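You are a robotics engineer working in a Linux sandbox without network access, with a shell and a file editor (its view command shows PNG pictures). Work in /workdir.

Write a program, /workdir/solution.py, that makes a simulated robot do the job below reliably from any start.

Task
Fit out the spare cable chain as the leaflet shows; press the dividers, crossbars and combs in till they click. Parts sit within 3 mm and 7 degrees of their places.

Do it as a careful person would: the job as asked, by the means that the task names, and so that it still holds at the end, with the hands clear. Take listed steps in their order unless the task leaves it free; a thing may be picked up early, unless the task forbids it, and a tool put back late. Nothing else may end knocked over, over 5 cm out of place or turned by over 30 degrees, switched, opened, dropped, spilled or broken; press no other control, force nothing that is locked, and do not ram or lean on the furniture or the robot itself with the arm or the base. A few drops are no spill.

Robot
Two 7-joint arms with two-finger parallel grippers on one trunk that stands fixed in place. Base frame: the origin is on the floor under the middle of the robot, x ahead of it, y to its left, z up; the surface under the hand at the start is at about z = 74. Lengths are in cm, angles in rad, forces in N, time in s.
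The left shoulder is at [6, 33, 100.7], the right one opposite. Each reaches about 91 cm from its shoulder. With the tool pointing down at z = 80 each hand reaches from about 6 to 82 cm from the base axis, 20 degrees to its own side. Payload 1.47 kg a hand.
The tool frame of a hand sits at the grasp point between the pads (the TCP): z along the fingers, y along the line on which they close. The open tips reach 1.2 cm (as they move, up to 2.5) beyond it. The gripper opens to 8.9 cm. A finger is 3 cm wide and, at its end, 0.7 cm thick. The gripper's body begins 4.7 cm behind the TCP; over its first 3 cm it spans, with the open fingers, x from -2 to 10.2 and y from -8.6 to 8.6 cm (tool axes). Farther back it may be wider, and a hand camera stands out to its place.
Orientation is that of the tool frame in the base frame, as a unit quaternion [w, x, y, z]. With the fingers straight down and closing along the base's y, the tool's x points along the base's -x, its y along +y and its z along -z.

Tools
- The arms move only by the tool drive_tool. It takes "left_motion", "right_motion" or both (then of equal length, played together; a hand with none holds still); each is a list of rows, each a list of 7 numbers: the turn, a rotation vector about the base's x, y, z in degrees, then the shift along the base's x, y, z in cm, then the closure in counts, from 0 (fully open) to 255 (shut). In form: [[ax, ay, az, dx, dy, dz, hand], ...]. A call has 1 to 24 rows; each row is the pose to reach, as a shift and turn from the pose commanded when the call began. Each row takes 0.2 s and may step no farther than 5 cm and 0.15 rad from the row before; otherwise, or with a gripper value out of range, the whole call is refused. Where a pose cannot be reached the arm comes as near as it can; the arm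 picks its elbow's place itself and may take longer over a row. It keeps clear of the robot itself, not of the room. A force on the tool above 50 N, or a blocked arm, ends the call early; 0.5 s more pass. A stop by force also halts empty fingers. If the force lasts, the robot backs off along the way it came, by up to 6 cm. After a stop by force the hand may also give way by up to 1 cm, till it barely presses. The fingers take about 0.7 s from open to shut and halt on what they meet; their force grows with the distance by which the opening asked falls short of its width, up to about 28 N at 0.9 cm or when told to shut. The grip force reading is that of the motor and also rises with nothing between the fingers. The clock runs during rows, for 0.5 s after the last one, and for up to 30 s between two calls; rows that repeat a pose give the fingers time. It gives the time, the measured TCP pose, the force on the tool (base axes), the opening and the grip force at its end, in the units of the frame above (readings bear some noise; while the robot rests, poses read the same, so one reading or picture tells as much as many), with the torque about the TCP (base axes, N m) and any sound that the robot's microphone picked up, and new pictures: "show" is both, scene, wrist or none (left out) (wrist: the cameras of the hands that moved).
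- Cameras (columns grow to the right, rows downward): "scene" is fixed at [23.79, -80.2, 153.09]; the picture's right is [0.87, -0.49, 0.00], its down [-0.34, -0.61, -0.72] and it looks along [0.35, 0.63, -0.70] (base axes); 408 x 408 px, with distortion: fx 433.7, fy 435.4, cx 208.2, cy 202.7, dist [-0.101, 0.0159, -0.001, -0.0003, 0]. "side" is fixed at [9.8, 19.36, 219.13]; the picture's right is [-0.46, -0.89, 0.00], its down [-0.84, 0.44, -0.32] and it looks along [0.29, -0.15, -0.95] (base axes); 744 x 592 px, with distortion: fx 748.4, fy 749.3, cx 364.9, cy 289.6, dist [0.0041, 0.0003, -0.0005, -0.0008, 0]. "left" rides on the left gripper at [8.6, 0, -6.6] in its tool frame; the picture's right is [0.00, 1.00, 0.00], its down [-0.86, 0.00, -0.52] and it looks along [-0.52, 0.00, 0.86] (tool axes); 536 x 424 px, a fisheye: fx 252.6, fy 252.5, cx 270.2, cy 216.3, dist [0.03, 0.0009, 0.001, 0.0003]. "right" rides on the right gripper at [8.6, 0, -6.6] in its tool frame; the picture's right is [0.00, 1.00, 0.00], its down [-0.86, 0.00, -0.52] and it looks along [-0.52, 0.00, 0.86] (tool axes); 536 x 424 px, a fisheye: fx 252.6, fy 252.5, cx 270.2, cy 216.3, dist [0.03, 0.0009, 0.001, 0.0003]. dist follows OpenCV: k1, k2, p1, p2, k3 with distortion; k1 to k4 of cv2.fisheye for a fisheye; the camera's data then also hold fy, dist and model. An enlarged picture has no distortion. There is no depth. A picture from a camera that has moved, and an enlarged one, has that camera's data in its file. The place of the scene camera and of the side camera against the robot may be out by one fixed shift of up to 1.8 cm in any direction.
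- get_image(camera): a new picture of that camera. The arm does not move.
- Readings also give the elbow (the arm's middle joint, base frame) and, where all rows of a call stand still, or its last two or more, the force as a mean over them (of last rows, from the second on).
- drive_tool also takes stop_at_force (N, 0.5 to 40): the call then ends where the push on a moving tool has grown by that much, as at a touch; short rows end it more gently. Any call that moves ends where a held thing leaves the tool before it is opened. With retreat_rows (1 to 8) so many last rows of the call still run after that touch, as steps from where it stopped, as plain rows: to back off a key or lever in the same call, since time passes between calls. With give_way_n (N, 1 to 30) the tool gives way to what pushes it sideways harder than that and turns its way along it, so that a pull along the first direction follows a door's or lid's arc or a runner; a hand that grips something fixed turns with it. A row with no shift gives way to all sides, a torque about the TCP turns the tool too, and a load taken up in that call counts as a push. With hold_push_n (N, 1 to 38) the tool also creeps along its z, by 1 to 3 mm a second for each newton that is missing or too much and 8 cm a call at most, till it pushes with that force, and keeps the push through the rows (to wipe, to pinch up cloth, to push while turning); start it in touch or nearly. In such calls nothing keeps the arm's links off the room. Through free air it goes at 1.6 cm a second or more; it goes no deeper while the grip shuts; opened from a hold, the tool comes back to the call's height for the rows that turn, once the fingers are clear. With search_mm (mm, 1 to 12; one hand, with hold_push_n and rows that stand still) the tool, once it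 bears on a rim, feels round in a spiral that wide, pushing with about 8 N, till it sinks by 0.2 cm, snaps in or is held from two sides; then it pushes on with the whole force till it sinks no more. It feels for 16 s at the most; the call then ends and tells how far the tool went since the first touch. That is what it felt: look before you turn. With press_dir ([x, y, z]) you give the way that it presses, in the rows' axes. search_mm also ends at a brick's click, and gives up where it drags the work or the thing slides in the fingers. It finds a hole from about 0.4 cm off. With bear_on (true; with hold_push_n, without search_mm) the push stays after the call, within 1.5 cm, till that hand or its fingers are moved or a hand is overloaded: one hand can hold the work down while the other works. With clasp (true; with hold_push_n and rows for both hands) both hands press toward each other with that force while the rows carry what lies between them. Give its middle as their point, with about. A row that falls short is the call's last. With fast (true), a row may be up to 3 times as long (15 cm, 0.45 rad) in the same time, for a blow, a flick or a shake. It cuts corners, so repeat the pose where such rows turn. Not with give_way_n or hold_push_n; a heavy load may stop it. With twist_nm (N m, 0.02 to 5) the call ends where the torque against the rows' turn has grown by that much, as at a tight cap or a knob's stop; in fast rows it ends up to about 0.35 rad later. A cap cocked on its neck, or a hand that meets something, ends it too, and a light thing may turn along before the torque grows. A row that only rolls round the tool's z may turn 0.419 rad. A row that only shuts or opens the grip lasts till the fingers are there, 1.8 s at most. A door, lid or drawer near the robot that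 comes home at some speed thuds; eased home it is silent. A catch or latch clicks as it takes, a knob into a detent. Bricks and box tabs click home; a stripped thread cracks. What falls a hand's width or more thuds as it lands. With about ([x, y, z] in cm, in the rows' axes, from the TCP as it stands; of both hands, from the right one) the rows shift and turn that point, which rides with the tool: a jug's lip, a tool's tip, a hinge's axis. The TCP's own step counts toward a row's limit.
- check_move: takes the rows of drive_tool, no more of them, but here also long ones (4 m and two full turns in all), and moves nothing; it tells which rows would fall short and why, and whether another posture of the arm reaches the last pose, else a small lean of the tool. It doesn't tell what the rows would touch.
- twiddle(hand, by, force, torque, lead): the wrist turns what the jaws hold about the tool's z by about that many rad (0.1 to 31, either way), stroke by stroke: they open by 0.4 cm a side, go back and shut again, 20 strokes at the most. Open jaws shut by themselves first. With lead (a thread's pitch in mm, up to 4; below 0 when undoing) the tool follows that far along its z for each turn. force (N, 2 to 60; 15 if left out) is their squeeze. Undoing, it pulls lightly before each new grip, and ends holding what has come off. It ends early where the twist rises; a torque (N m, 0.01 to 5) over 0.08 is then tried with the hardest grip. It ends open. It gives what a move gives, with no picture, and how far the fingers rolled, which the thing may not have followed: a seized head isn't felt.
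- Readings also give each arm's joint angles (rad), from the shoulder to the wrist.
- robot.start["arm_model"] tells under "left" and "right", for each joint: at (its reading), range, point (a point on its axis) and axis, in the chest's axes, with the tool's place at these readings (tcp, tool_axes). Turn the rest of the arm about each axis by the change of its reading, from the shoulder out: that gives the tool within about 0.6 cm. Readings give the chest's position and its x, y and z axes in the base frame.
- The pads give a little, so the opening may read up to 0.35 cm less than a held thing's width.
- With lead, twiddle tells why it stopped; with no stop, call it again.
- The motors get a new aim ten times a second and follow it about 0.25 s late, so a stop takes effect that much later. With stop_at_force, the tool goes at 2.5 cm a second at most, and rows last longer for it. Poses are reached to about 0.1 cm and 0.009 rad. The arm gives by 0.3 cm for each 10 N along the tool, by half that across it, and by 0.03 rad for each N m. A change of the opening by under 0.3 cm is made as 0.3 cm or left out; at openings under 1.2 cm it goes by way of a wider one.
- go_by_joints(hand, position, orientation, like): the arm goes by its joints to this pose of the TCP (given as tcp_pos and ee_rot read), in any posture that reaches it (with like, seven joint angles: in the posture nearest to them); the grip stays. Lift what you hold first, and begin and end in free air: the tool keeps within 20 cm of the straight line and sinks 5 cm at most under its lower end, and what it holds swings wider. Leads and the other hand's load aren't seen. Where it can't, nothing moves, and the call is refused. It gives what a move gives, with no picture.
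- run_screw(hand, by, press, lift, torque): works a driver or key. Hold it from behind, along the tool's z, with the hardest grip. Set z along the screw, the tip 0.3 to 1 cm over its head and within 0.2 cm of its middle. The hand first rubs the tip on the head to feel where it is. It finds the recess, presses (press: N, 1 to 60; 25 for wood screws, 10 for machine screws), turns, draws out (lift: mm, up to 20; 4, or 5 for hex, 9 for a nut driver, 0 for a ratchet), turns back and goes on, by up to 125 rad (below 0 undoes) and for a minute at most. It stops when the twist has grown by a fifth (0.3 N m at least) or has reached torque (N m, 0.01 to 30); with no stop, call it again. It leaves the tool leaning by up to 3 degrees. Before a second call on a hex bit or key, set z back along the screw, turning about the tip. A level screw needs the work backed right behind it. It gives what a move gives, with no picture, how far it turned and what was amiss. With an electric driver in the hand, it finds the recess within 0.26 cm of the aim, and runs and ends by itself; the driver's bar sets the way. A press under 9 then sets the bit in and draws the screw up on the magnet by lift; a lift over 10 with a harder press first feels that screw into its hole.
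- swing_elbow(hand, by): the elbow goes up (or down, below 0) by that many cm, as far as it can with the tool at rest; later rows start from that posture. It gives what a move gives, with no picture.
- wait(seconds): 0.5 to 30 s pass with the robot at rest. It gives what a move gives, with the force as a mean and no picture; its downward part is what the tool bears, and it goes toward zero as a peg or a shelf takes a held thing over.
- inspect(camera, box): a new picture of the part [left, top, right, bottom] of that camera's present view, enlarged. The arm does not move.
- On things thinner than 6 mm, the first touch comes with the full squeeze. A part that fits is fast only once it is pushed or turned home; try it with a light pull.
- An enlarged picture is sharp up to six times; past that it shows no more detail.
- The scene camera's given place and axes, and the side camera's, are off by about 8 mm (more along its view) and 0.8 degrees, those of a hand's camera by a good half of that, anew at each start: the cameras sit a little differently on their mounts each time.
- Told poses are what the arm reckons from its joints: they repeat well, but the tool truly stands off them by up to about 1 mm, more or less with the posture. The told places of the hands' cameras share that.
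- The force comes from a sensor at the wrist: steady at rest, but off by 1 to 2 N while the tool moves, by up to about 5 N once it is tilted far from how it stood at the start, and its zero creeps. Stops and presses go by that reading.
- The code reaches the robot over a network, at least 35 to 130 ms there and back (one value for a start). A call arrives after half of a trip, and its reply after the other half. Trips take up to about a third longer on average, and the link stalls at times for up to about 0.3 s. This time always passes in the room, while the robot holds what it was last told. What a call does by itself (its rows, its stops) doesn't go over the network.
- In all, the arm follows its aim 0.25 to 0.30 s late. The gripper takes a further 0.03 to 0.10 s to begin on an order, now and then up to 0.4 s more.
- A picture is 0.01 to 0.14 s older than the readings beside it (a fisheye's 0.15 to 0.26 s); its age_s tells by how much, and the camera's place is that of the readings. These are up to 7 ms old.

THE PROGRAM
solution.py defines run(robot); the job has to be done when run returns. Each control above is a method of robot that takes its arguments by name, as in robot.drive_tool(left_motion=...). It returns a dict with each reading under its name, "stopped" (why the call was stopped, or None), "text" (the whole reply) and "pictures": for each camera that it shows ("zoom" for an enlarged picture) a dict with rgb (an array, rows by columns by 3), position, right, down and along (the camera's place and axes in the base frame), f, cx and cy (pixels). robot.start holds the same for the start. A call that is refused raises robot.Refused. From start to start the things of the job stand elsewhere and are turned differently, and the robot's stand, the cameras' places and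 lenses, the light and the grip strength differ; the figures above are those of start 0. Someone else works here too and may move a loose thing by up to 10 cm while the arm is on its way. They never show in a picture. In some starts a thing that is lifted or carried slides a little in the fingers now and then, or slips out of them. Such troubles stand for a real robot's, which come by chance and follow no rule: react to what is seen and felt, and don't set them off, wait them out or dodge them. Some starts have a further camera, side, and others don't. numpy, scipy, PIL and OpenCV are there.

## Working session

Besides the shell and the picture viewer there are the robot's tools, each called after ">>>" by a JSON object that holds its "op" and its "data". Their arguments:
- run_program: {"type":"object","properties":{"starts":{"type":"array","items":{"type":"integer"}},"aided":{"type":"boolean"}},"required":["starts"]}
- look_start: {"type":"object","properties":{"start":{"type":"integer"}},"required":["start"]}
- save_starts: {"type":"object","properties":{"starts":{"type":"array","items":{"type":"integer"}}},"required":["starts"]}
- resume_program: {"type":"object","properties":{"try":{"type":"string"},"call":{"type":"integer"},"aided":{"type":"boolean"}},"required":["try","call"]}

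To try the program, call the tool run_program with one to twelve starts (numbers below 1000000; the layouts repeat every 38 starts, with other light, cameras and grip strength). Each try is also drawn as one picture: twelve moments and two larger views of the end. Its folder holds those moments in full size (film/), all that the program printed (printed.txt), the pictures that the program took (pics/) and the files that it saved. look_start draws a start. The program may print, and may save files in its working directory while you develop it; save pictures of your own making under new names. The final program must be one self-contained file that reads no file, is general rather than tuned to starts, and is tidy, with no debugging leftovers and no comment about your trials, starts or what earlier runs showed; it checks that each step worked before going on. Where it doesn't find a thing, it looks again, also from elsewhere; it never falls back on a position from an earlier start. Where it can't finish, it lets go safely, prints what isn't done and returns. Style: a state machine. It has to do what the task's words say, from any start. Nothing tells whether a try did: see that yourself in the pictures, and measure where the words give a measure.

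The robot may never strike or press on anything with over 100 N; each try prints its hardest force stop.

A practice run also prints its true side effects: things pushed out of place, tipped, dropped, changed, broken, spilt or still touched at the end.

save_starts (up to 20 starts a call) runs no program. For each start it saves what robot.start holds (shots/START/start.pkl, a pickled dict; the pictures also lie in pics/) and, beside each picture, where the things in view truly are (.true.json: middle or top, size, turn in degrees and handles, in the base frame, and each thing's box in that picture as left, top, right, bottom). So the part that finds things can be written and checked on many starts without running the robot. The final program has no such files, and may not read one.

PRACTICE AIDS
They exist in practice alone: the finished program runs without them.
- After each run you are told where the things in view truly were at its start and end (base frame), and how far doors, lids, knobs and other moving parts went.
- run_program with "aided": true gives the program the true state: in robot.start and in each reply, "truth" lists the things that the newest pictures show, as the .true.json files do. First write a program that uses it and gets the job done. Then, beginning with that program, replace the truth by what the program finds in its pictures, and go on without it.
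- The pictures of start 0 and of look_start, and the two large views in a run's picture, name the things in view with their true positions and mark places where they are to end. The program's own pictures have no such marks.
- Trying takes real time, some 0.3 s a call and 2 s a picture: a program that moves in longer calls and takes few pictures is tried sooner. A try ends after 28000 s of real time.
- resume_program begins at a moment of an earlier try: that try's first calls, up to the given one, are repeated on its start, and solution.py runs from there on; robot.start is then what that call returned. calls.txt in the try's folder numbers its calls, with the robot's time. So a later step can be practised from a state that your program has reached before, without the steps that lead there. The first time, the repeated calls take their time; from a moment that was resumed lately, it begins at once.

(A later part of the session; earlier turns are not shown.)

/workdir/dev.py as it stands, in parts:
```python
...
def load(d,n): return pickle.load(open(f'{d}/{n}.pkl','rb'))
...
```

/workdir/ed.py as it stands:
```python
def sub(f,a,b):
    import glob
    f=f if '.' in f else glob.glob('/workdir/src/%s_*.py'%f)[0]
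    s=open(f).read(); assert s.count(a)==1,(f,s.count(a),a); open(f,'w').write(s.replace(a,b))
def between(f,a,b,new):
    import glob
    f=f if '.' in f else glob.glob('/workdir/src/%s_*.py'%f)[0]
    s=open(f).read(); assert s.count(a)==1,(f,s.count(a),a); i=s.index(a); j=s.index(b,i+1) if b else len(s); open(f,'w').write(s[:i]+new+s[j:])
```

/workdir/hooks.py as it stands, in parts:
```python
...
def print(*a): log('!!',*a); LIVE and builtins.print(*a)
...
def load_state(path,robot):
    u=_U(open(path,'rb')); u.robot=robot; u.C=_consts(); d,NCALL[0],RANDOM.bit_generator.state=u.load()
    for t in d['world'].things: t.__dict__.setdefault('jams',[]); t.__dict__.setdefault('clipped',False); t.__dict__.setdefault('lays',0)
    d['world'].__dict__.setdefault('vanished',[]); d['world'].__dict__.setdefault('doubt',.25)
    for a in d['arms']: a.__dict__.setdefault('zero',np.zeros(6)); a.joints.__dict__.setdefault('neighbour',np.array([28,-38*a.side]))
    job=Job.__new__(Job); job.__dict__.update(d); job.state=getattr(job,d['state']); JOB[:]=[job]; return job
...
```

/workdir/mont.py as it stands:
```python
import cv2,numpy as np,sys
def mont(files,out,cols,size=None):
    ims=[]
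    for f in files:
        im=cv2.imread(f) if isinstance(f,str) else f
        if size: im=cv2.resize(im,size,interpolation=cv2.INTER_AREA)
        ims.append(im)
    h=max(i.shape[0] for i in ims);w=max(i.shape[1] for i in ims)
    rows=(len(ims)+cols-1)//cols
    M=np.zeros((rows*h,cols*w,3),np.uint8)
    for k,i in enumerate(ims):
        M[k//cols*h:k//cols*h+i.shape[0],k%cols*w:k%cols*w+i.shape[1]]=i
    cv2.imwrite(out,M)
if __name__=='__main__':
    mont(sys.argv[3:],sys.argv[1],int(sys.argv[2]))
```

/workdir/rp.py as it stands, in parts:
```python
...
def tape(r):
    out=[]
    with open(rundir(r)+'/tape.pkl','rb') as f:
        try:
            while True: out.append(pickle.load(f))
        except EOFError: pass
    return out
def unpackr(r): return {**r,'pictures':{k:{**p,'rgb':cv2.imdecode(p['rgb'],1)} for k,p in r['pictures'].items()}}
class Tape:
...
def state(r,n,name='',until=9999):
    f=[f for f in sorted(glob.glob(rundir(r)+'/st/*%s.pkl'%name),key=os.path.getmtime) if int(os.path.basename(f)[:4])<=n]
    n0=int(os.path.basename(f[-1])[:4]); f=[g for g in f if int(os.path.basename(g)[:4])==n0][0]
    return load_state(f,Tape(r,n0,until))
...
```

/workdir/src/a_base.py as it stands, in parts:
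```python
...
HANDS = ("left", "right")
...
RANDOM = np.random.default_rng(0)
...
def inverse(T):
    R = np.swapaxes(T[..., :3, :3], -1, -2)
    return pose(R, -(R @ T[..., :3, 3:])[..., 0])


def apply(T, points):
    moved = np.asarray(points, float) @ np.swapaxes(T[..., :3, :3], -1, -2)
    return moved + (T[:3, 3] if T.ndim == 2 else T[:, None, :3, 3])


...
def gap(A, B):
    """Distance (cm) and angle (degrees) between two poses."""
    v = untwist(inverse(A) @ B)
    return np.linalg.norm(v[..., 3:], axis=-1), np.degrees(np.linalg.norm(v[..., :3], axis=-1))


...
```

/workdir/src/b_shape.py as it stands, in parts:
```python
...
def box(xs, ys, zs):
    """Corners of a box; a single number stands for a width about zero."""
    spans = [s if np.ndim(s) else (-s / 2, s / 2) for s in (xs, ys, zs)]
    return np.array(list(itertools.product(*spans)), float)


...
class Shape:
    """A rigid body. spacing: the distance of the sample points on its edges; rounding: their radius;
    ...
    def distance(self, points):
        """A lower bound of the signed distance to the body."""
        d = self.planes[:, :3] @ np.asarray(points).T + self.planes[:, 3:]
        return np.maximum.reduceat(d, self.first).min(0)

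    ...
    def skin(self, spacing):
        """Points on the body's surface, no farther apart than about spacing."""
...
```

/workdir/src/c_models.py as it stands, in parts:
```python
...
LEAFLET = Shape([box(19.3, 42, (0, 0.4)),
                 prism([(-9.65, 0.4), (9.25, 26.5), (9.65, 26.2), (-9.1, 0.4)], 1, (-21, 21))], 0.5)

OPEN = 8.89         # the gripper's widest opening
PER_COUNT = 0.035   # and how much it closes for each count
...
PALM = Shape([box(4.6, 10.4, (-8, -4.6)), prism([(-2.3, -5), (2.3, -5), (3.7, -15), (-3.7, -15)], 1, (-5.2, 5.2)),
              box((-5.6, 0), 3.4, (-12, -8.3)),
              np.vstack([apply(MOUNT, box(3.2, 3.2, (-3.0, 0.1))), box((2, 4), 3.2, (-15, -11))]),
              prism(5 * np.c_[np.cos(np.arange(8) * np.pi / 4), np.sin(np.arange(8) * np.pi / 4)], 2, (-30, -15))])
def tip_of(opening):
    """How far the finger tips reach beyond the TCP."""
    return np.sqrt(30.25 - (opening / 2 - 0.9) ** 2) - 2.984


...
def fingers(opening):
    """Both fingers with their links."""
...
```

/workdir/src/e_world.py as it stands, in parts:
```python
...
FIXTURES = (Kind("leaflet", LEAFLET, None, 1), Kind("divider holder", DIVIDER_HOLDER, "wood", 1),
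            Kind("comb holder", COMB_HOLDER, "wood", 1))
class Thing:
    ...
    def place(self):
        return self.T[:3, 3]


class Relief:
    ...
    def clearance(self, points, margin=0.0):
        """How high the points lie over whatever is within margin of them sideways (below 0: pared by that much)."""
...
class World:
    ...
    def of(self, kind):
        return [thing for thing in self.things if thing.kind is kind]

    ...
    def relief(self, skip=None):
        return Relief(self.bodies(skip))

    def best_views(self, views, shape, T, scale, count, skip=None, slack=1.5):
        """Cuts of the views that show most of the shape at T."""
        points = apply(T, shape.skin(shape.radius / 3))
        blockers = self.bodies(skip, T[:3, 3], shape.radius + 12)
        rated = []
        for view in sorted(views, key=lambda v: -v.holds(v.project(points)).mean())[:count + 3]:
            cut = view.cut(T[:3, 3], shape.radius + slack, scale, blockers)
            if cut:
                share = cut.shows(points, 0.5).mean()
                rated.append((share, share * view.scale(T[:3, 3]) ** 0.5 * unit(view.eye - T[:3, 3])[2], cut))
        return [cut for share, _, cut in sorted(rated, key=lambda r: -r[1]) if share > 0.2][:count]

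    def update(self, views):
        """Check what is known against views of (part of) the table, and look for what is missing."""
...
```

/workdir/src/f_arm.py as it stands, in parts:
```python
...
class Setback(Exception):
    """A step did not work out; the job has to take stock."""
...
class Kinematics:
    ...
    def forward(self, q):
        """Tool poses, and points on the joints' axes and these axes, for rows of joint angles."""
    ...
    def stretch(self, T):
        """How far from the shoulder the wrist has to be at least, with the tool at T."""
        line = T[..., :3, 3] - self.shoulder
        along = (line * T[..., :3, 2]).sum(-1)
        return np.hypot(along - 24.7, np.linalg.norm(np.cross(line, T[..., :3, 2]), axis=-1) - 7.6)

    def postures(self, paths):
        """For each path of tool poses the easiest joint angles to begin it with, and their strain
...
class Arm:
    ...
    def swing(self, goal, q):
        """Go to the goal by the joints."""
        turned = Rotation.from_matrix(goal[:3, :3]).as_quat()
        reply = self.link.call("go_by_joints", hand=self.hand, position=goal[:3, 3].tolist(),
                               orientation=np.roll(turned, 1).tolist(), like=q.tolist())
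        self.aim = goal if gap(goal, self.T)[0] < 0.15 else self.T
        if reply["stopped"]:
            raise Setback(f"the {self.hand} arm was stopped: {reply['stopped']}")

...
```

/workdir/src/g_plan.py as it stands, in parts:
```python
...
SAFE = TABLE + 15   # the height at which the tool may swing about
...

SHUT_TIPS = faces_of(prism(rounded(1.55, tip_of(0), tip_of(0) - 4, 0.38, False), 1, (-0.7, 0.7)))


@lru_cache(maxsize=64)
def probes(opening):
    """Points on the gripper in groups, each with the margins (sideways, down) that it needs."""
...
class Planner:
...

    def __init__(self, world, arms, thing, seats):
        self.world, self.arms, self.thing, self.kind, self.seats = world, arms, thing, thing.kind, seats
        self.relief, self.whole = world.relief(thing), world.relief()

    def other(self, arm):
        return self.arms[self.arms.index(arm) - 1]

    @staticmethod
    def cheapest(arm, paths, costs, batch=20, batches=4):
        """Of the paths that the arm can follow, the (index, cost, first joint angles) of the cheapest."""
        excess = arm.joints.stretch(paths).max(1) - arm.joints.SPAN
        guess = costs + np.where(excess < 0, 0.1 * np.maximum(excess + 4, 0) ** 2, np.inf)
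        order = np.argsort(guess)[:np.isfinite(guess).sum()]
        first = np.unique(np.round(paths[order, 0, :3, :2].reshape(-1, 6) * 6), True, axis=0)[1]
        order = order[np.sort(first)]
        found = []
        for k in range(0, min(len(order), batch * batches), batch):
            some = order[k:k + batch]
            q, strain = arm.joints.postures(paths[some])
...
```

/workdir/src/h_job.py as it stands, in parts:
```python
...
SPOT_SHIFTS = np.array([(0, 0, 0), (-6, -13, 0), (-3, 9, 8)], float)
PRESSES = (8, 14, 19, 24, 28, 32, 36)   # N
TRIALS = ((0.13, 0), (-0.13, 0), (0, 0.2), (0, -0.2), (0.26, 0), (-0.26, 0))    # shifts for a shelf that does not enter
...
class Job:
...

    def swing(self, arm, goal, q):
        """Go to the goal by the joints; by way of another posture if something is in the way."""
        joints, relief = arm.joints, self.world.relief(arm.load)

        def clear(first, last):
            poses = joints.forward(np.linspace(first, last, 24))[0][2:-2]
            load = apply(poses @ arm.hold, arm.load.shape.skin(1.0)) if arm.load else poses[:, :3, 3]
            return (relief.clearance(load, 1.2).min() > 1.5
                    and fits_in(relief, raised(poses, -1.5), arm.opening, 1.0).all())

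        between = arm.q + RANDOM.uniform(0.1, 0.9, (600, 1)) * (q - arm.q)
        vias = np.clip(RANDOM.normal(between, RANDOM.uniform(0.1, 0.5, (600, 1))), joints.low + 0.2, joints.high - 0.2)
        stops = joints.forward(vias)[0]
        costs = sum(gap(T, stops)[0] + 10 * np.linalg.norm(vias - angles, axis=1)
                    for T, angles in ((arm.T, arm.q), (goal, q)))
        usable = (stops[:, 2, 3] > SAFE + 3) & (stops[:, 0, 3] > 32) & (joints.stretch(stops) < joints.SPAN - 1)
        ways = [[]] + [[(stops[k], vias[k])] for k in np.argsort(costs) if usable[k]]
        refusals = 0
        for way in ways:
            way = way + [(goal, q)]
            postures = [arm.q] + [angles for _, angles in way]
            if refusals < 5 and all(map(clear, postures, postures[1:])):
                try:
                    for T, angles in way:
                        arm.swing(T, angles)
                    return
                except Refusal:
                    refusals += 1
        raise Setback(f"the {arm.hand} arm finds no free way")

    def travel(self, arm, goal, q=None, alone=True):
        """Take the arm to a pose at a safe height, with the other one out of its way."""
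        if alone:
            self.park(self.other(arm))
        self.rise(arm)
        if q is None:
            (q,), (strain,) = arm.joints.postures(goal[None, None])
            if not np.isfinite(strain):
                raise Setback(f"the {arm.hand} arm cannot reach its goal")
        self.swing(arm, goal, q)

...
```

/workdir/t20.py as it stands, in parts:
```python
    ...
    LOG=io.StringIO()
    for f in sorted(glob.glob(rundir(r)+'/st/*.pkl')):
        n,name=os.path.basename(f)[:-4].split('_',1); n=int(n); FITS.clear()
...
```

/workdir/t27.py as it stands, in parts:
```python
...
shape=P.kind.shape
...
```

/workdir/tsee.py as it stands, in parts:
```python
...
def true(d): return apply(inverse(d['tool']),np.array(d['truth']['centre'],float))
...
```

View /workdir/v/a.png

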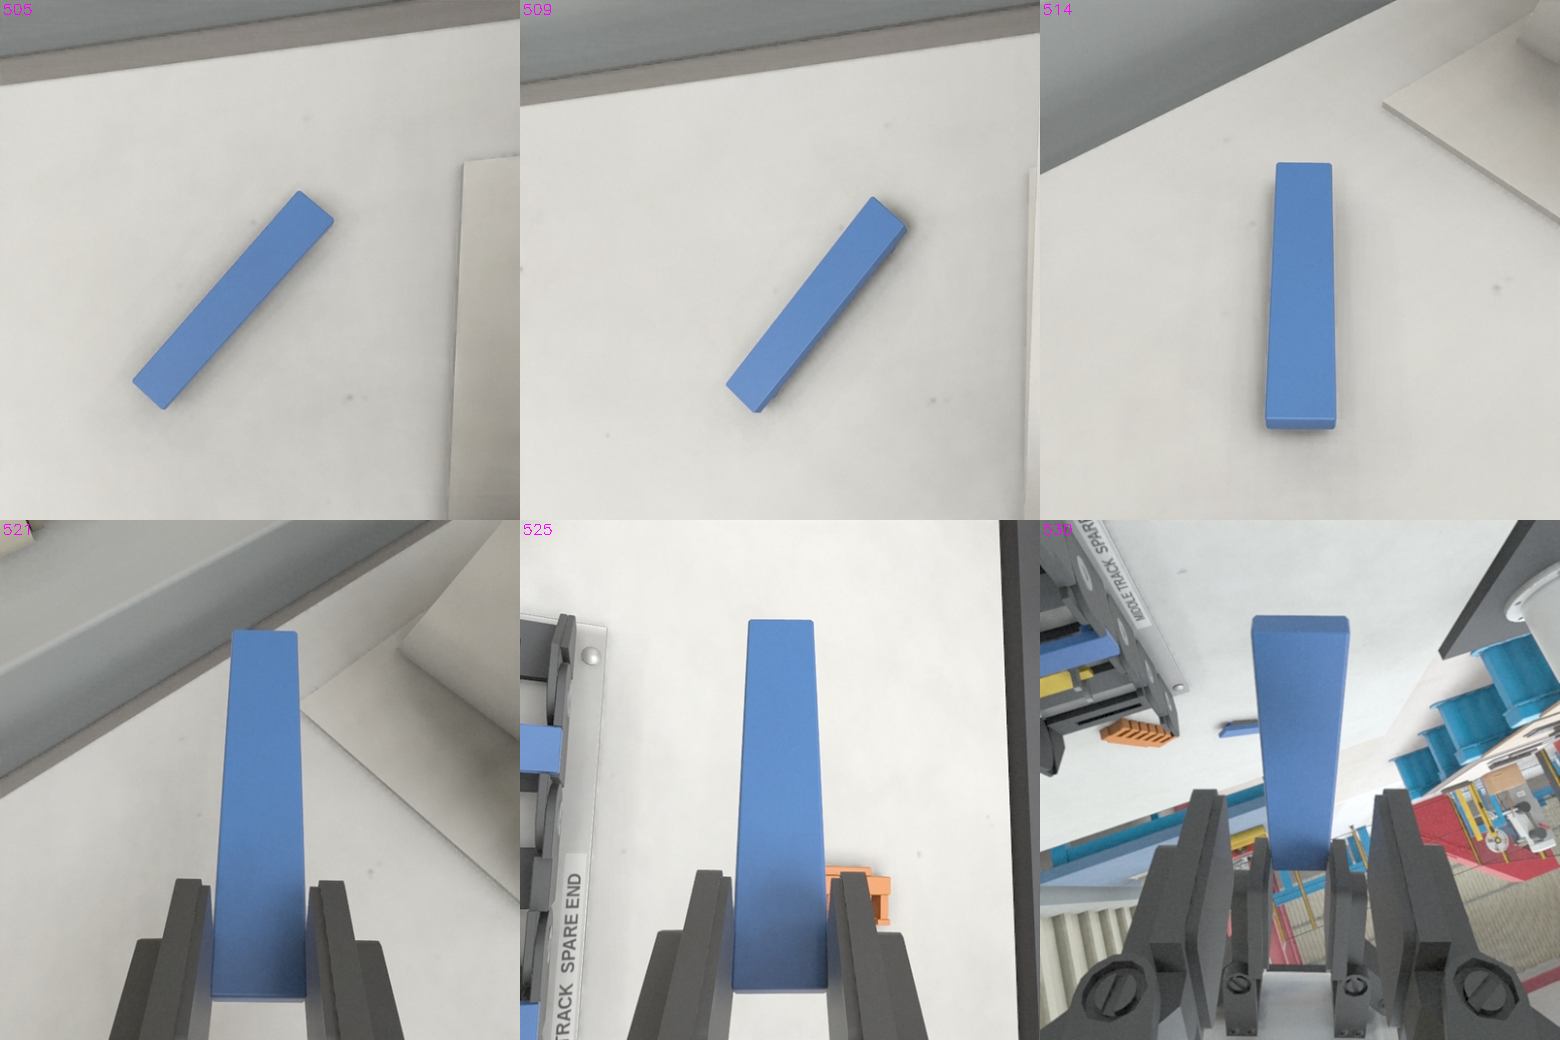

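```bash
cd /workdir && cat > t44.py <<'E'
exec(open('rp.py').read())
job=state('48_145',521,'hand_over'); W=job.world; arm=job.arm
L=[t for t in W.things if t.kind.name=='leaflet'][0]
Q={e[0]:np.array(e[2]['left_joint angles']) for e in tape('48_145') if 519<=e[0]<=524 and not isinstance(e[2],str) and 'left_joint angles' in e[2]}
rel=W.relief(arm.load)
for a,b in ((520,522),(522,523)):
    P=arm.joints.forward(np.linspace(Q[a],Q[b],24))[0]
    for k,T in enumerate(P):
        pts=apply(T@arm.hold,arm.load.shape.skin(.5)); far=pts[np.argmax(np.linalg.norm(pts-T[:3,3],axis=1))]
        g=np.vstack([apply(T,p[0]) for p in probes(2.2)])
        builtins.print(a,k,T[:3,3],far,'load d %.1f'%L.shape.distance(apply(inverse(L.T),pts)).min(),'clr %.1f'%rel.clearance(pts,1.2).min(),'grip d %.1f'%L.shape.distance(apply(inverse(L.T),g)).min())
E
python t44.py; grep -rh leaflet shots/*/pics/*.true.json start0/pics/*.json 2>/dev/null | head -3; python - <<'E'
import json,glob
for f in sorted(glob.glob('/workdir/shots/31/pics/*.true.json')+glob.glob('/workdir/shots/31/*.true.json')):
    d=json.load(open(f)); print(f,[u for u in (d if isinstance(d,list) else d.get('things',[])) if 'leaf' in u['name']])
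E
```

```text
520 0 [85.06 45.48 88.97] [93.44 36.67 86.3 ] load d 4.9 clr 11.6 grip d 10.7
520 1 [85.07 45.32 89.5 ] [93.52 36.57 86.87] load d 4.8 clr 12.2 grip d 10.6
520 2 [85.06 45.17 90.02] [93.59 36.47 87.44] load d 4.7 clr 12.7 grip d 10.4
520 3 [85.06 45.01 90.53] [93.66 36.38 88.01] load d 4.6 clr 13.3 grip d 10.3
520 4 [85.04 44.85 91.05] [93.72 36.28 88.57] load d 4.5 clr 13.8 grip d 10.1
520 5 [85.03 44.69 91.56] [93.77 36.18 89.12] load d 4.4 clr 14.3 grip d 10.0
520 6 [85.   44.53 92.06] [93.82 36.08 89.67] load d 4.3 clr 14.9 grip d 9.8
520 7 [84.97 44.36 92.56] [93.86 35.98 90.22] load d 4.2 clr 15.4 grip d 9.7
520 8 [84.93 44.2  93.06] [93.9  35.88 90.76] load d 4.1 clr 15.9 grip d 9.5
520 9 [84.89 44.04 93.56] [93.93 35.79 91.29] load d 4.0 clr 16.4 grip d 9.4
520 10 [84.85 43.87 94.04] [93.95 35.69 91.82] load d 3.9 clr 16.9 grip d 9.2
520 11 [84.79 43.71 94.53] [93.97 35.59 92.34] load d 3.8 clr 17.4 grip d 9.1
520 12 [84.74 43.54 95.01] [93.98 35.49 92.86] load d 3.7 clr 17.9 grip d 8.9
520 13 [84.67 43.37 95.49] [93.98 35.39 93.37] load d 3.6 clr 18.4 grip d 8.8
520 14 [84.6  43.21 95.96] [93.98 35.3  93.88] load d 3.5 clr 18.9 grip d 8.6
520 15 [84.53 43.04 96.43] [93.97 35.2  94.38] load d 3.4 clr 19.3 grip d 8.5
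520 16 [84.45 42.87 96.89] [93.96 35.1  94.88] load d 3.3 clr 19.8 grip d 8.3
520 17 [84.36 42.7  97.35] [93.94 35.01 95.36] load d 3.2 clr 20.3 grip d 8.2
520 18 [84.27 42.53 97.81] [93.92 34.91 95.85] load d 3.1 clr 20.7 grip d 8.0
520 19 [84.18 42.36 98.26] [93.89 34.82 96.32] load d 3.0 clr 21.2 grip d 8.2
520 20 [84.08 42.19 98.7 ] [93.85 34.72 96.79] load d 3.0 clr 21.6 grip d 8.3
520 21 [83.97 42.02 99.14] [93.81 34.63 97.26] load d 2.9 clr 22.1 grip d 8.5
520 22 [83.86 41.85 99.58] [93.76 34.54 97.72] load d 2.8 clr 22.5 grip d 8.8
520 23 [ 83.75  41.68 100.01] [93.71 34.45 98.17] load d 2.7 clr 22.9 grip d 9.2
522 0 [ 83.75  41.68 100.01] [93.71 34.45 98.17] load d 2.7 clr 22.9 grip d 9.2
522 1 [83.03 38.79 99.88] [92.51 31.01 97.76] load d 1.2 clr 1.0 grip d 8.2
522 2 [82.17 36.01 99.73] [91.14 27.73 97.33] load d 2.1 clr 1.8 grip d 8.8
522 3 [81.17 33.35 99.56] [89.61 24.61 96.89] load d 3.1 clr 3.6 grip d 9.6
522 4 [80.05 30.8  99.39] [87.94 21.65 96.44] load d 4.1 clr 5.5 grip d 10.5
522 5 [78.81 28.38 99.2 ] [86.14 18.85 95.99] load d 5.3 clr 7.4 grip d 11.4
522 6 [77.47 26.08 99.01] [84.22 16.21 95.54] load d 6.6 clr 9.6 grip d 12.5
522 7 [76.03 23.9  98.81] [82.18 13.74 95.09] load d 8.0 clr 11.9 grip d 13.6
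522 8 [74.51 21.85 98.62] [80.05 11.44 94.64] load d 9.5 clr 14.4 grip d 14.8
522 9 [72.9  19.92 98.42] [77.83  9.3  94.21] load d 11.0 clr 17.2 grip d 16.0
522 10 [71.21 18.11 98.22] [75.54  7.32 93.79] load d 12.6 clr 17.6 grip d 17.3
522 11 [69.47 16.43 98.03] [73.17  5.5  93.39] load d 14.3 clr 16.8 grip d 18.7
522 12 [67.66 14.87 97.84] [70.75  3.83 93.  ] load d 16.0 clr 16.4 grip d 19.9
522 13 [65.8  13.43 97.66] [68.28  2.32 92.63] load d 17.3 clr 16.0 grip d 20.1
522 14 [63.9  12.1  97.49] [65.76  0.95 92.29] load d 16.9 clr 14.7 grip d 19.9
522 15 [61.95 10.89 97.32] [63.21 -0.27 91.96] load d 16.6 clr 11.7 grip d 19.8
522 16 [59.97  9.79 97.16] [60.62 -1.35 91.66] load d 16.8 clr 11.0 grip d 19.6
522 17 [57.96  8.8  97.01] [58.01 -2.3  91.38] load d 19.2 clr 10.7 grip d 19.9
522 18 [55.92  7.92 96.87] [55.39 -3.11 91.13] load d 21.9 clr 10.5 grip d 21.0
522 19 [53.87  7.14 96.73] [52.75 -3.8  90.9 ] load d 24.5 clr 10.2 grip d 22.2
522 20 [51.79  6.46 96.61] [50.1  -4.36 90.7 ] load d 26.9 clr 10.0 grip d 22.5
522 21 [49.7   5.87 96.49] [47.45 -4.81 90.52] load d 29.1 clr 10.1 grip d 23.0
522 22 [47.6   5.39 96.38] [44.79 -5.14 90.37] load d 31.2 clr 15.4 grip d 24.4
522 23 [45.5   4.99 96.28] [42.14 -5.36 90.24] load d 33.3 clr 15.3 grip d 26.2
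/workdir/shots/31/pics/000_left.true.json []
/workdir/shots/31/pics/000_right.true.json []
/workdir/shots/31/pics/000_scene.true.json []
/workdir/shots/31/pics/000_side.true.json []
```

```bash
cd /workdir && python - <<'E'
import cv2,glob,numpy as np
from mont import mont
ims=[]
for d in sorted(glob.glob('runs/039_*')+glob.glob('runs/04[678]_*')):
    fs=sorted(glob.glob(d+'/film/*.png')); im=cv2.imread(fs[-1]); c=np.flatnonzero(im.max((0,2))>20); im=cv2.resize(im[:,c[0]:c[-1]],(240,240)); cv2.putText(im,d[5:8]+' '+d[-3:],(2,14),0,.5,(255,0,255),1); ims.append(im)
mont(ims,'v/a.png',8)
E
cat > t45.py <<'E'
# closest approach to the leaflet on all moves
exec(open('rp.py').read())
for d in sorted(glob.glob(sys.argv[1])):
    r=os.path.basename(d).replace('start',''); TP=[(n,t,{k:v for k,v in x.items() if k!='pictures'}) for n,t,x in tape(r) if not isinstance(x,str)]
    fs=sorted(glob.glob(d+'/st/*.pkl'),key=os.path.getmtime); S=[(int(os.path.basename(f)[:4]),f) for f in fs]
    q={}; cur=None; out=[]; L=None
    for n,t,x in TP:
        f=[f for m,f in S if m<n][-1]
        if f!=cur: cur=f; job=load_state(f,None); L=L or next((t for t in job.world.things if t.kind.name=='leaflet'),None)
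        for arm in job.arms:
            k=arm.hand+'_joint angles'
            if k not in x: continue
            new=np.array(x[k]); old=q.get(arm.hand,new); q[arm.hand]=new
            if np.abs(new-old).max()<.02: continue
            P=arm.joints.forward(np.linspace(old,new,60 if t=='go_by_joints' else 4))[0]
            pts=np.vstack([fingers(5.0).corners,PALM.skin(2.0)]+([apply(arm.hold,arm.load.shape.corners)] if arm.load else []))
            out.append((n,t,arm.hand,bool(arm.load),apply(P,pts).astype(np.float32)))
    res=[]
    for n,t,h,l,p in out:
        dd_=L.shape.distance(apply(inverse(L.T),p.reshape(-1,3))).reshape(len(p),-1).min(1)
        res.append((dd_.min(),n,t[:5],h[0],l,dd_[0],dd_[-1]))
    res.sort()
    builtins.print(r,L.place.round(1),' | '.join('%.1f #%d %s %s %s (%.1f %.1f)'%(a[0],a[1],a[2],a[3],'L' if a[4] else '-',a[5],a[6]) for a in res[:3] if a[0]<5),flush=True)
E
(python t45.py 'runs/048_*' > o1.txt 2>&1 & python t45.py 'runs/047_*' > o2.txt 2>&1; wait); cat o1.txt o2.txt
```

```text
048_126 [92.   2.8 74. ] 1.4 #442 go_by l L (5.7 14.8) | 2.6 #436 drive l - (4.5 2.6) | 2.7 #438 drive l - (2.7 4.6)
048_131 [92.5  8.2 73.9] 4.3 #696 drive l - (4.5 4.4) | 4.5 #698 drive l - (4.6 4.6) | 4.5 #695 drive l - (8.7 4.5)
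048_136 [90.5  2.9 74. ] 2.0 #505 go_by l L (6.2 18.4) | 3.2 #580 drive l - (4.0 3.2) | 3.2 #582 drive l - (3.3 4.3)
048_137 [90.2  4.4 74. ] 0.6 #372 drive r - (3.1 0.6) | 0.7 #374 drive r - (0.7 2.9) | 1.4 #354 drive r - (3.5 1.4)
048_138 [95.1 11.  74. ] 3.2 #573 drive l - (4.4 3.2) | 3.2 #575 drive l - (3.2 4.0) | 3.5 #593 drive l - (4.3 3.5)
048_139 [94.   6.3 74. ] 
048_140 [95.4  5.9 74. ] 3.3 #742 drive l - (4.0 3.3) | 3.4 #744 drive l - (3.4 4.4) | 4.0 #741 drive l - (8.4 4.0)
048_141 [92.2 -9.4 74. ] 4.3 #234 drive r - (5.3 4.3) | 4.3 #236 drive r - (4.3 5.0) | 5.0 #237 drive r - (5.0 11.5)
048_142 [88.6 -5.3 74. ] 2.2 #771 drive l - (2.9 2.3) | 2.3 #773 drive l - (2.3 3.8) | 2.9 #770 drive l - (7.4 2.9)
048_143 [91.2  7.5 74. ] 1.3 #438 go_by l L (7.2 11.7) | 2.4 #151 drive r - (2.4 3.8) | 2.4 #149 drive r - (3.5 2.4)
048_144 [90.  -0.6 74.1] 1.6 #598 drive l - (1.6 2.7) | 1.7 #596 drive l - (2.5 1.7) | 2.5 #595 drive l - (6.3 2.5)
048_145 [88.9 10.6 74. ] 1.4 #523 go_by l L (2.7 25.2) | 2.7 #522 go_by l L (4.9 2.7) | 3.1 #510 go_by l - (4.1 15.5)
047_124 [90.7 -2.3 73.9] 2.8 #718 drive r - (3.9 2.8) | 2.9 #720 drive r - (2.9 4.3) | 3.7 #716 drive r - (8.5 3.7)
047_125 [91.2 17.7 74. ] 0.7 #150 drive r - (0.7 3.6) | 1.0 #148 drive r - (3.4 1.0) | 3.4 #152 drive r - (3.4 4.9)
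047_126 [92.7  3.7 74. ] 
047_127 [91.1 -0.5 74. ] -0.1 #342 drive r - (2.0 -0.1) | -0.1 #344 drive r - (-0.1 2.2) | 1.7 #276 drive r - (2.2 1.7)
047_128 [89.9 13.9 74. ] 
047_129 [ 95.6 -13.9  74.1] 3.3 #801 drive r - (4.4 3.3) | 3.3 #803 drive r - (3.3 4.4) | 3.4 #291 drive r - (3.7 3.4)
047_130 [91.3  8.  74. ] 1.6 #755 drive r - (1.6 3.5) | 1.6 #753 drive r - (2.9 1.6) | 2.9 #752 drive r - (7.3 2.9)
047_131 [92.5  8.2 74. ] 4.3 #732 drive l - (4.4 4.4) | 4.3 #734 drive l - (4.4 4.7) | 4.4 #731 drive l - (8.7 4.4)
047_132 [ 96.2 -11.3  74. ] 
047_133 [91.3 -2.4 74. ] 1.7 #757 drive l - (3.5 1.7) | 1.7 #759 drive l - (1.7 4.0) | 2.1 #897 drive l - (2.1 3.8)
047_134 [94.9 -4.9 74. ] 3.6 #489 drive l - (4.8 3.6) | 3.6 #491 drive l - (3.6 5.2) | 3.9 #754 drive r - (4.7 3.9)
047_135 [95.4 -5.8 73.9] 
```

View /workdir/v/a.png

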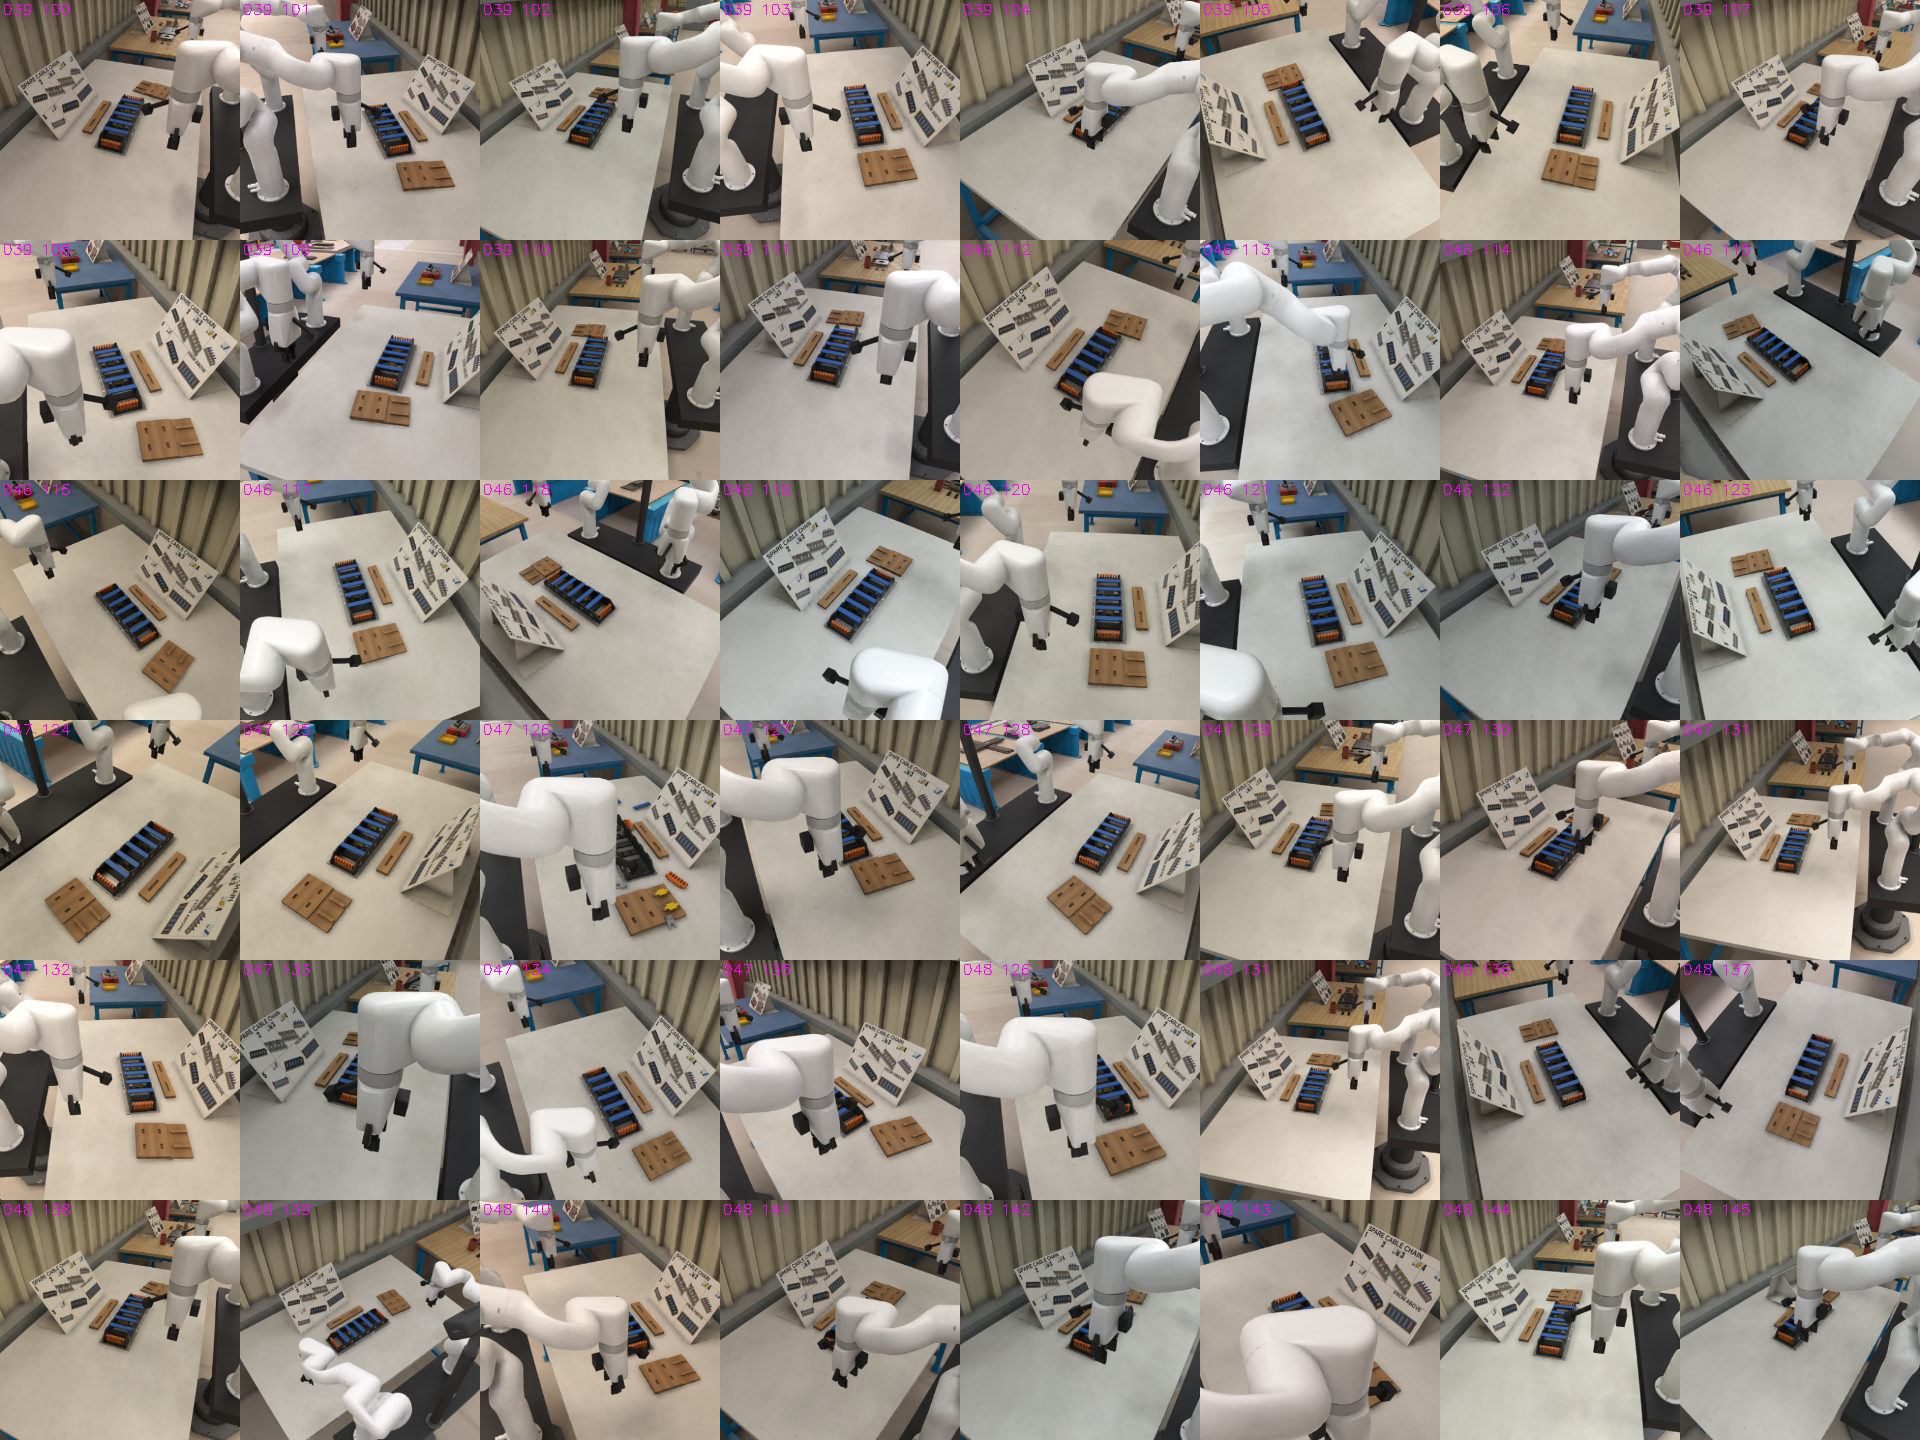

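```bash
cd /workdir && python - <<'E'
from ed import *
sub('c','''(-9.1, 0.4)], 1, (-21, 21))], 0.5)
''','''(-9.1, 0.4)], 1, (-21, 21))], 0.5)
STAND = Shape([LEAFLET.corners])    # the leaflet with the props behind it
''')
sub('e','''    def best_views(self''','''    def leeway(self, points):
        """For each row of points, how far they keep from the leaflet's stand, which a mere brush would upset."""
        least = np.full(len(points), np.inf)
        for stand in self.of(FIXTURES[0]):
            least = STAND.distance(apply(inverse(stand.T), points.reshape(-1, 3))).reshape(points.shape[:2]).min(1)
        return least

    def best_views(self''')
sub('g','''    @staticmethod
    def cheapest(arm, paths, costs, batch=20, batches=4):
        """Of the paths that the arm can follow, the (index, cost, first joint angles) of the cheapest."""
''','''    def cheapest(self, arm, paths, costs, batch=20, batches=4):
        """Of the paths that the arm can follow, the (index, cost, first joint angles) of the cheapest."""
        costs, usable = costs.copy(), np.isfinite(costs)
        leeway = np.min([self.world.leeway(apply(paths[usable, k], OUTLINE)) for k in (0, 1)], axis=0)
        costs[usable] += 0.15 * np.maximum(5 - leeway, 0) ** 2 + 9 * (leeway < 0.5)
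''')
sub('g','''@lru_cache(maxsize=64)
def probes''','''OUTLINE = np.vstack([PALM.corners, box(3.2, 6.0, 2 * tip_of(0))])     # the gripper's outermost points, roughly


@lru_cache(maxsize=64)
def probes''')
sub('g','''1, (-0.7, 0.7)))


OUTLINE''','''1, (-0.7, 0.7)))
OUTLINE''')
between('h','''    def swing(self, arm, goal, q):''','''    def travel(self''','''    def swing(self, arm, goal, q):
        """Go to the goal by the joints; by way of another posture if that keeps farther off things."""
        joints, relief = arm.joints, self.world.relief(arm.load)
        body = np.vstack([fingers(round(arm.opening, 1)).corners, PALM.skin(2.5)]
                         + ([apply(arm.hold, arm.load.shape.skin(1.0))] if arm.load else []))

        def clear(postures, share):
            """Whether the path keeps that share of the berth, or gains it soon where its ends lack it."""
            path = np.vstack([np.linspace(a, b, 40) for a, b in zip(postures, postures[1:])])
            points = apply(joints.forward(path)[0], body)
            room = np.minimum(relief.clearance(points, 1.5).min(1) / BERTH[0], self.world.leeway(points) / BERTH[1])
            gone = np.r_[0, np.cumsum(np.linalg.norm(np.diff(points, axis=0), axis=2).mean(1))]
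            ends = np.minimum(room[0] + 0.04 * gone, room[-1] + 0.04 * (gone[-1] - gone)) - 0.1
            return (room > share * np.minimum(ends, 1)).all()

        between = arm.q + RANDOM.uniform(0.1, 0.9, (900, 1)) * (q - arm.q)
        vias = np.clip(RANDOM.normal(between, RANDOM.uniform(0.1, 0.5, (900, 1))), joints.low + 0.2, joints.high - 0.2)
        stops = joints.forward(vias)[0]
        costs = sum(gap(T, stops)[0] + 10 * np.linalg.norm(vias - angles, axis=1)
                    for T, angles in ((arm.T, arm.q), (goal, q)))
        usable = (stops[:, 2, 3] > SAFE + 3) & (stops[:, 0, 3] > 32) & (joints.stretch(stops) < joints.SPAN - 1)
        ways = [[(goal, q)]] + [[(stops[k], vias[k]), (goal, q)] for k in np.argsort(costs) if usable[k]]
        refusals = 0
        for share, way in itertools.product((1.0, 0.7, 0.5), ways):
            if refusals < 5 and clear([arm.q] + [angles for _, angles in way], share):
                try:
                    for T, angles in way:
                        arm.swing(T, angles)
                    return
                except Refusal:
                    refusals += 1
        raise Setback(f"the {arm.hand} arm finds no free way")

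''')
sub('h','''PRESSES = (8''','''BERTH = (3.0, 7.0)  # how far a swinging hand and its load keep above things, and away from the leaflet
PRESSES = (8''')
E
cat > t46.py <<'E'
# replan all recorded swings with the new rule
exec(open('rp.py').read())
LOG=open('/dev/null','w')
for d in sorted(glob.glob(sys.argv[1])):
    r=os.path.basename(d).replace('start',''); TP=[(n,t,{k:v for k,v in x.items() if k!='pictures'}) for n,t,x in tape(r) if not isinstance(x,str)]
    fs=sorted(glob.glob(d+'/st/*.pkl'),key=os.path.getmtime); S=[(int(os.path.basename(f)[:4]),f) for f in fs]
    R={}; cur=None; stats=[]
    for i,(n,t,x) in enumerate(TP):
        if t=='go_by_joints' and 'left_tcp_pos' in R:
            h=max(HANDS,key=lambda h:np.abs(np.array(x[h+'_joint angles'])-R[h+'_joint angles']).max())
            if TP[i-1][1]=='go_by_joints' and last==h: R.update(x); continue
            last=h; y=x
            if i+1<len(TP) and TP[i+1][1]=='go_by_joints' and np.abs(np.array(TP[i+1][2][h+'_joint angles'])-x[h+'_joint angles']).max()>.05: y=TP[i+1][2]
            f=[f for m,f in S if m<n][-1]
            if f!=cur: cur=f; job=load_state(f,None)
            arm=job.arms[HANDS.index(h)]
            if arm.load and abs(R[h+'_width']-arm.pinch.width)>.4: arm.load=None
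            job.link.readings.update(y); goal,q=arm.T,arm.q; job.link.readings.update(R); got=[]
            arm.swing=lambda T,a: got.append(a); t0=time.process_time()
            try: job.swing(arm,goal,q)
            except Setback as e: builtins.print(r,n,'NO WAY',arm.T[:3,3],goal[:3,3]); R.update(x); continue
            P=arm.joints.forward(np.vstack([np.linspace(a,b,60) for a,b in zip([arm.q]+got,got)]))[0]
            pts=apply(P,np.vstack([fingers(round(arm.opening,1)).corners,PALM.skin(2.0)]+([apply(arm.hold,arm.load.shape.corners)] if arm.load else [])))
            lw=job.world.leeway(pts); cl=job.world.relief(arm.load).clearance(pts,1.2).min(1); dt=time.process_time()-t0
            stats.append((len(got),y is not x,dt))
            if lw.min()<6 or cl.min()<2.9 or dt>1: builtins.print(r,n,h,bool(arm.load),'vias',len(got)-1,'leeway %.1f (%.1f %.1f) clr %.1f (%.1f %.1f) %.1fs'%(lw.min(),lw[0],lw[-1],cl.min(),cl[0],cl[-1],dt))
        R.update(x)
    s=np.array(stats); builtins.print(r,len(s),'vias now',(s[:,0]>1).sum(),'before',s[:,1].sum(),'time %.1f'%s[:,2].sum(),flush=True)
E
(python t46.py 'runs/048_*' > o1.txt 2>&1 & python t46.py 'runs/047_*' > o2.txt 2>&1; wait); cat o1.txt o2.txt | cut -c1-150
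```

```text
Traceback (most recent call last):
  File "/workdir/t46.py", line 11, in <module>
    if TP[i-1][1]=='go_by_joints' and last==h: R.update(x); continue
                                      ^^^^
NameError: name 'last' is not defined. Did you mean: 'list'?
Traceback (most recent call last):
  File "/workdir/t46.py", line 11, in <module>
    if TP[i-1][1]=='go_by_joints' and last==h: R.update(x); continue
                                      ^^^^
NameError: name 'last' is not defined. Did you mean: 'list'?
```

```bash
cd /workdir && sed -i 's/R={}; cur=None; stats=\[\]/R={}; cur=last=None; stats=[]/' t46.py && (python t46.py 'runs/048_*' > o1.txt 2>&1 & python t46.py 'runs/047_*' > o2.txt 2>&1; wait); cat o1.txt o2.txt | cut -c1-150
```

```text
048_126 89 vias now 11 before 6.0 time 4.3
048_131 99 vias now 7 before 3.0 time 4.1
048_136 91 vias now 10 before 4.0 time 3.9
048_137 110 vias now 11 before 10.0 time 4.7
048_138 102 vias now 8 before 6.0 time 4.3
048_139 91 vias now 8 before 6.0 time 3.9
048_140 98 vias now 8 before 3.0 time 4.1
048_141 101 vias now 9 before 1.0 time 4.4
048_142 94 vias now 12 before 7.0 time 4.0
048_143 426 left False vias 1 leeway 4.3 (4.3 8.1) clr 5.8 (5.8 11.3) 0.1s
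048_143 88 vias now 10 before 4.0 time 4.0
048_144 97 vias now 13 before 8.0 time 4.2
048_145 510 left False vias 1 leeway 4.0 (4.0 16.1) clr 5.2 (5.2 12.6) 0.0s
048_145 522 left True vias 1 leeway 4.9 (4.9 35.0) clr 9.8 (11.6 15.3) 1.0s
048_145 169 vias now 11 before 9.0 time 8.1
047_124 103 vias now 6 before 5.0 time 4.5
047_125 191 left True vias 1 leeway 27.2 (29.1 27.2) clr 2.8 (2.8 8.9) 0.0s
047_125 97 vias now 7 before 2.0 time 4.1
047_126 119 vias now 1 before 0.0 time 5.0
047_127 696 left True vias 0 leeway 4.6 (4.6 22.5) clr 5.8 (11.5 5.8) 0.0s
047_127 111 vias now 9 before 8.0 time 4.8
047_128 95 vias now 6 before 5.0 time 4.0
047_129 101 vias now 9 before 4.0 time 4.3
047_130 93 vias now 10 before 6.0 time 3.9
047_131 110 vias now 8 before 4.0 time 4.8
047_132 88 vias now 8 before 5.0 time 3.6
047_133 110 vias now 7 before 9.0 time 4.7
047_134 495 left True vias 1 leeway 4.9 (4.9 21.9) clr 6.2 (11.9 6.2) 0.1s
047_134 94 vias now 9 before 5.0 time 3.9
047_135 98 vias now 7 before 6.0 time 4.2
```

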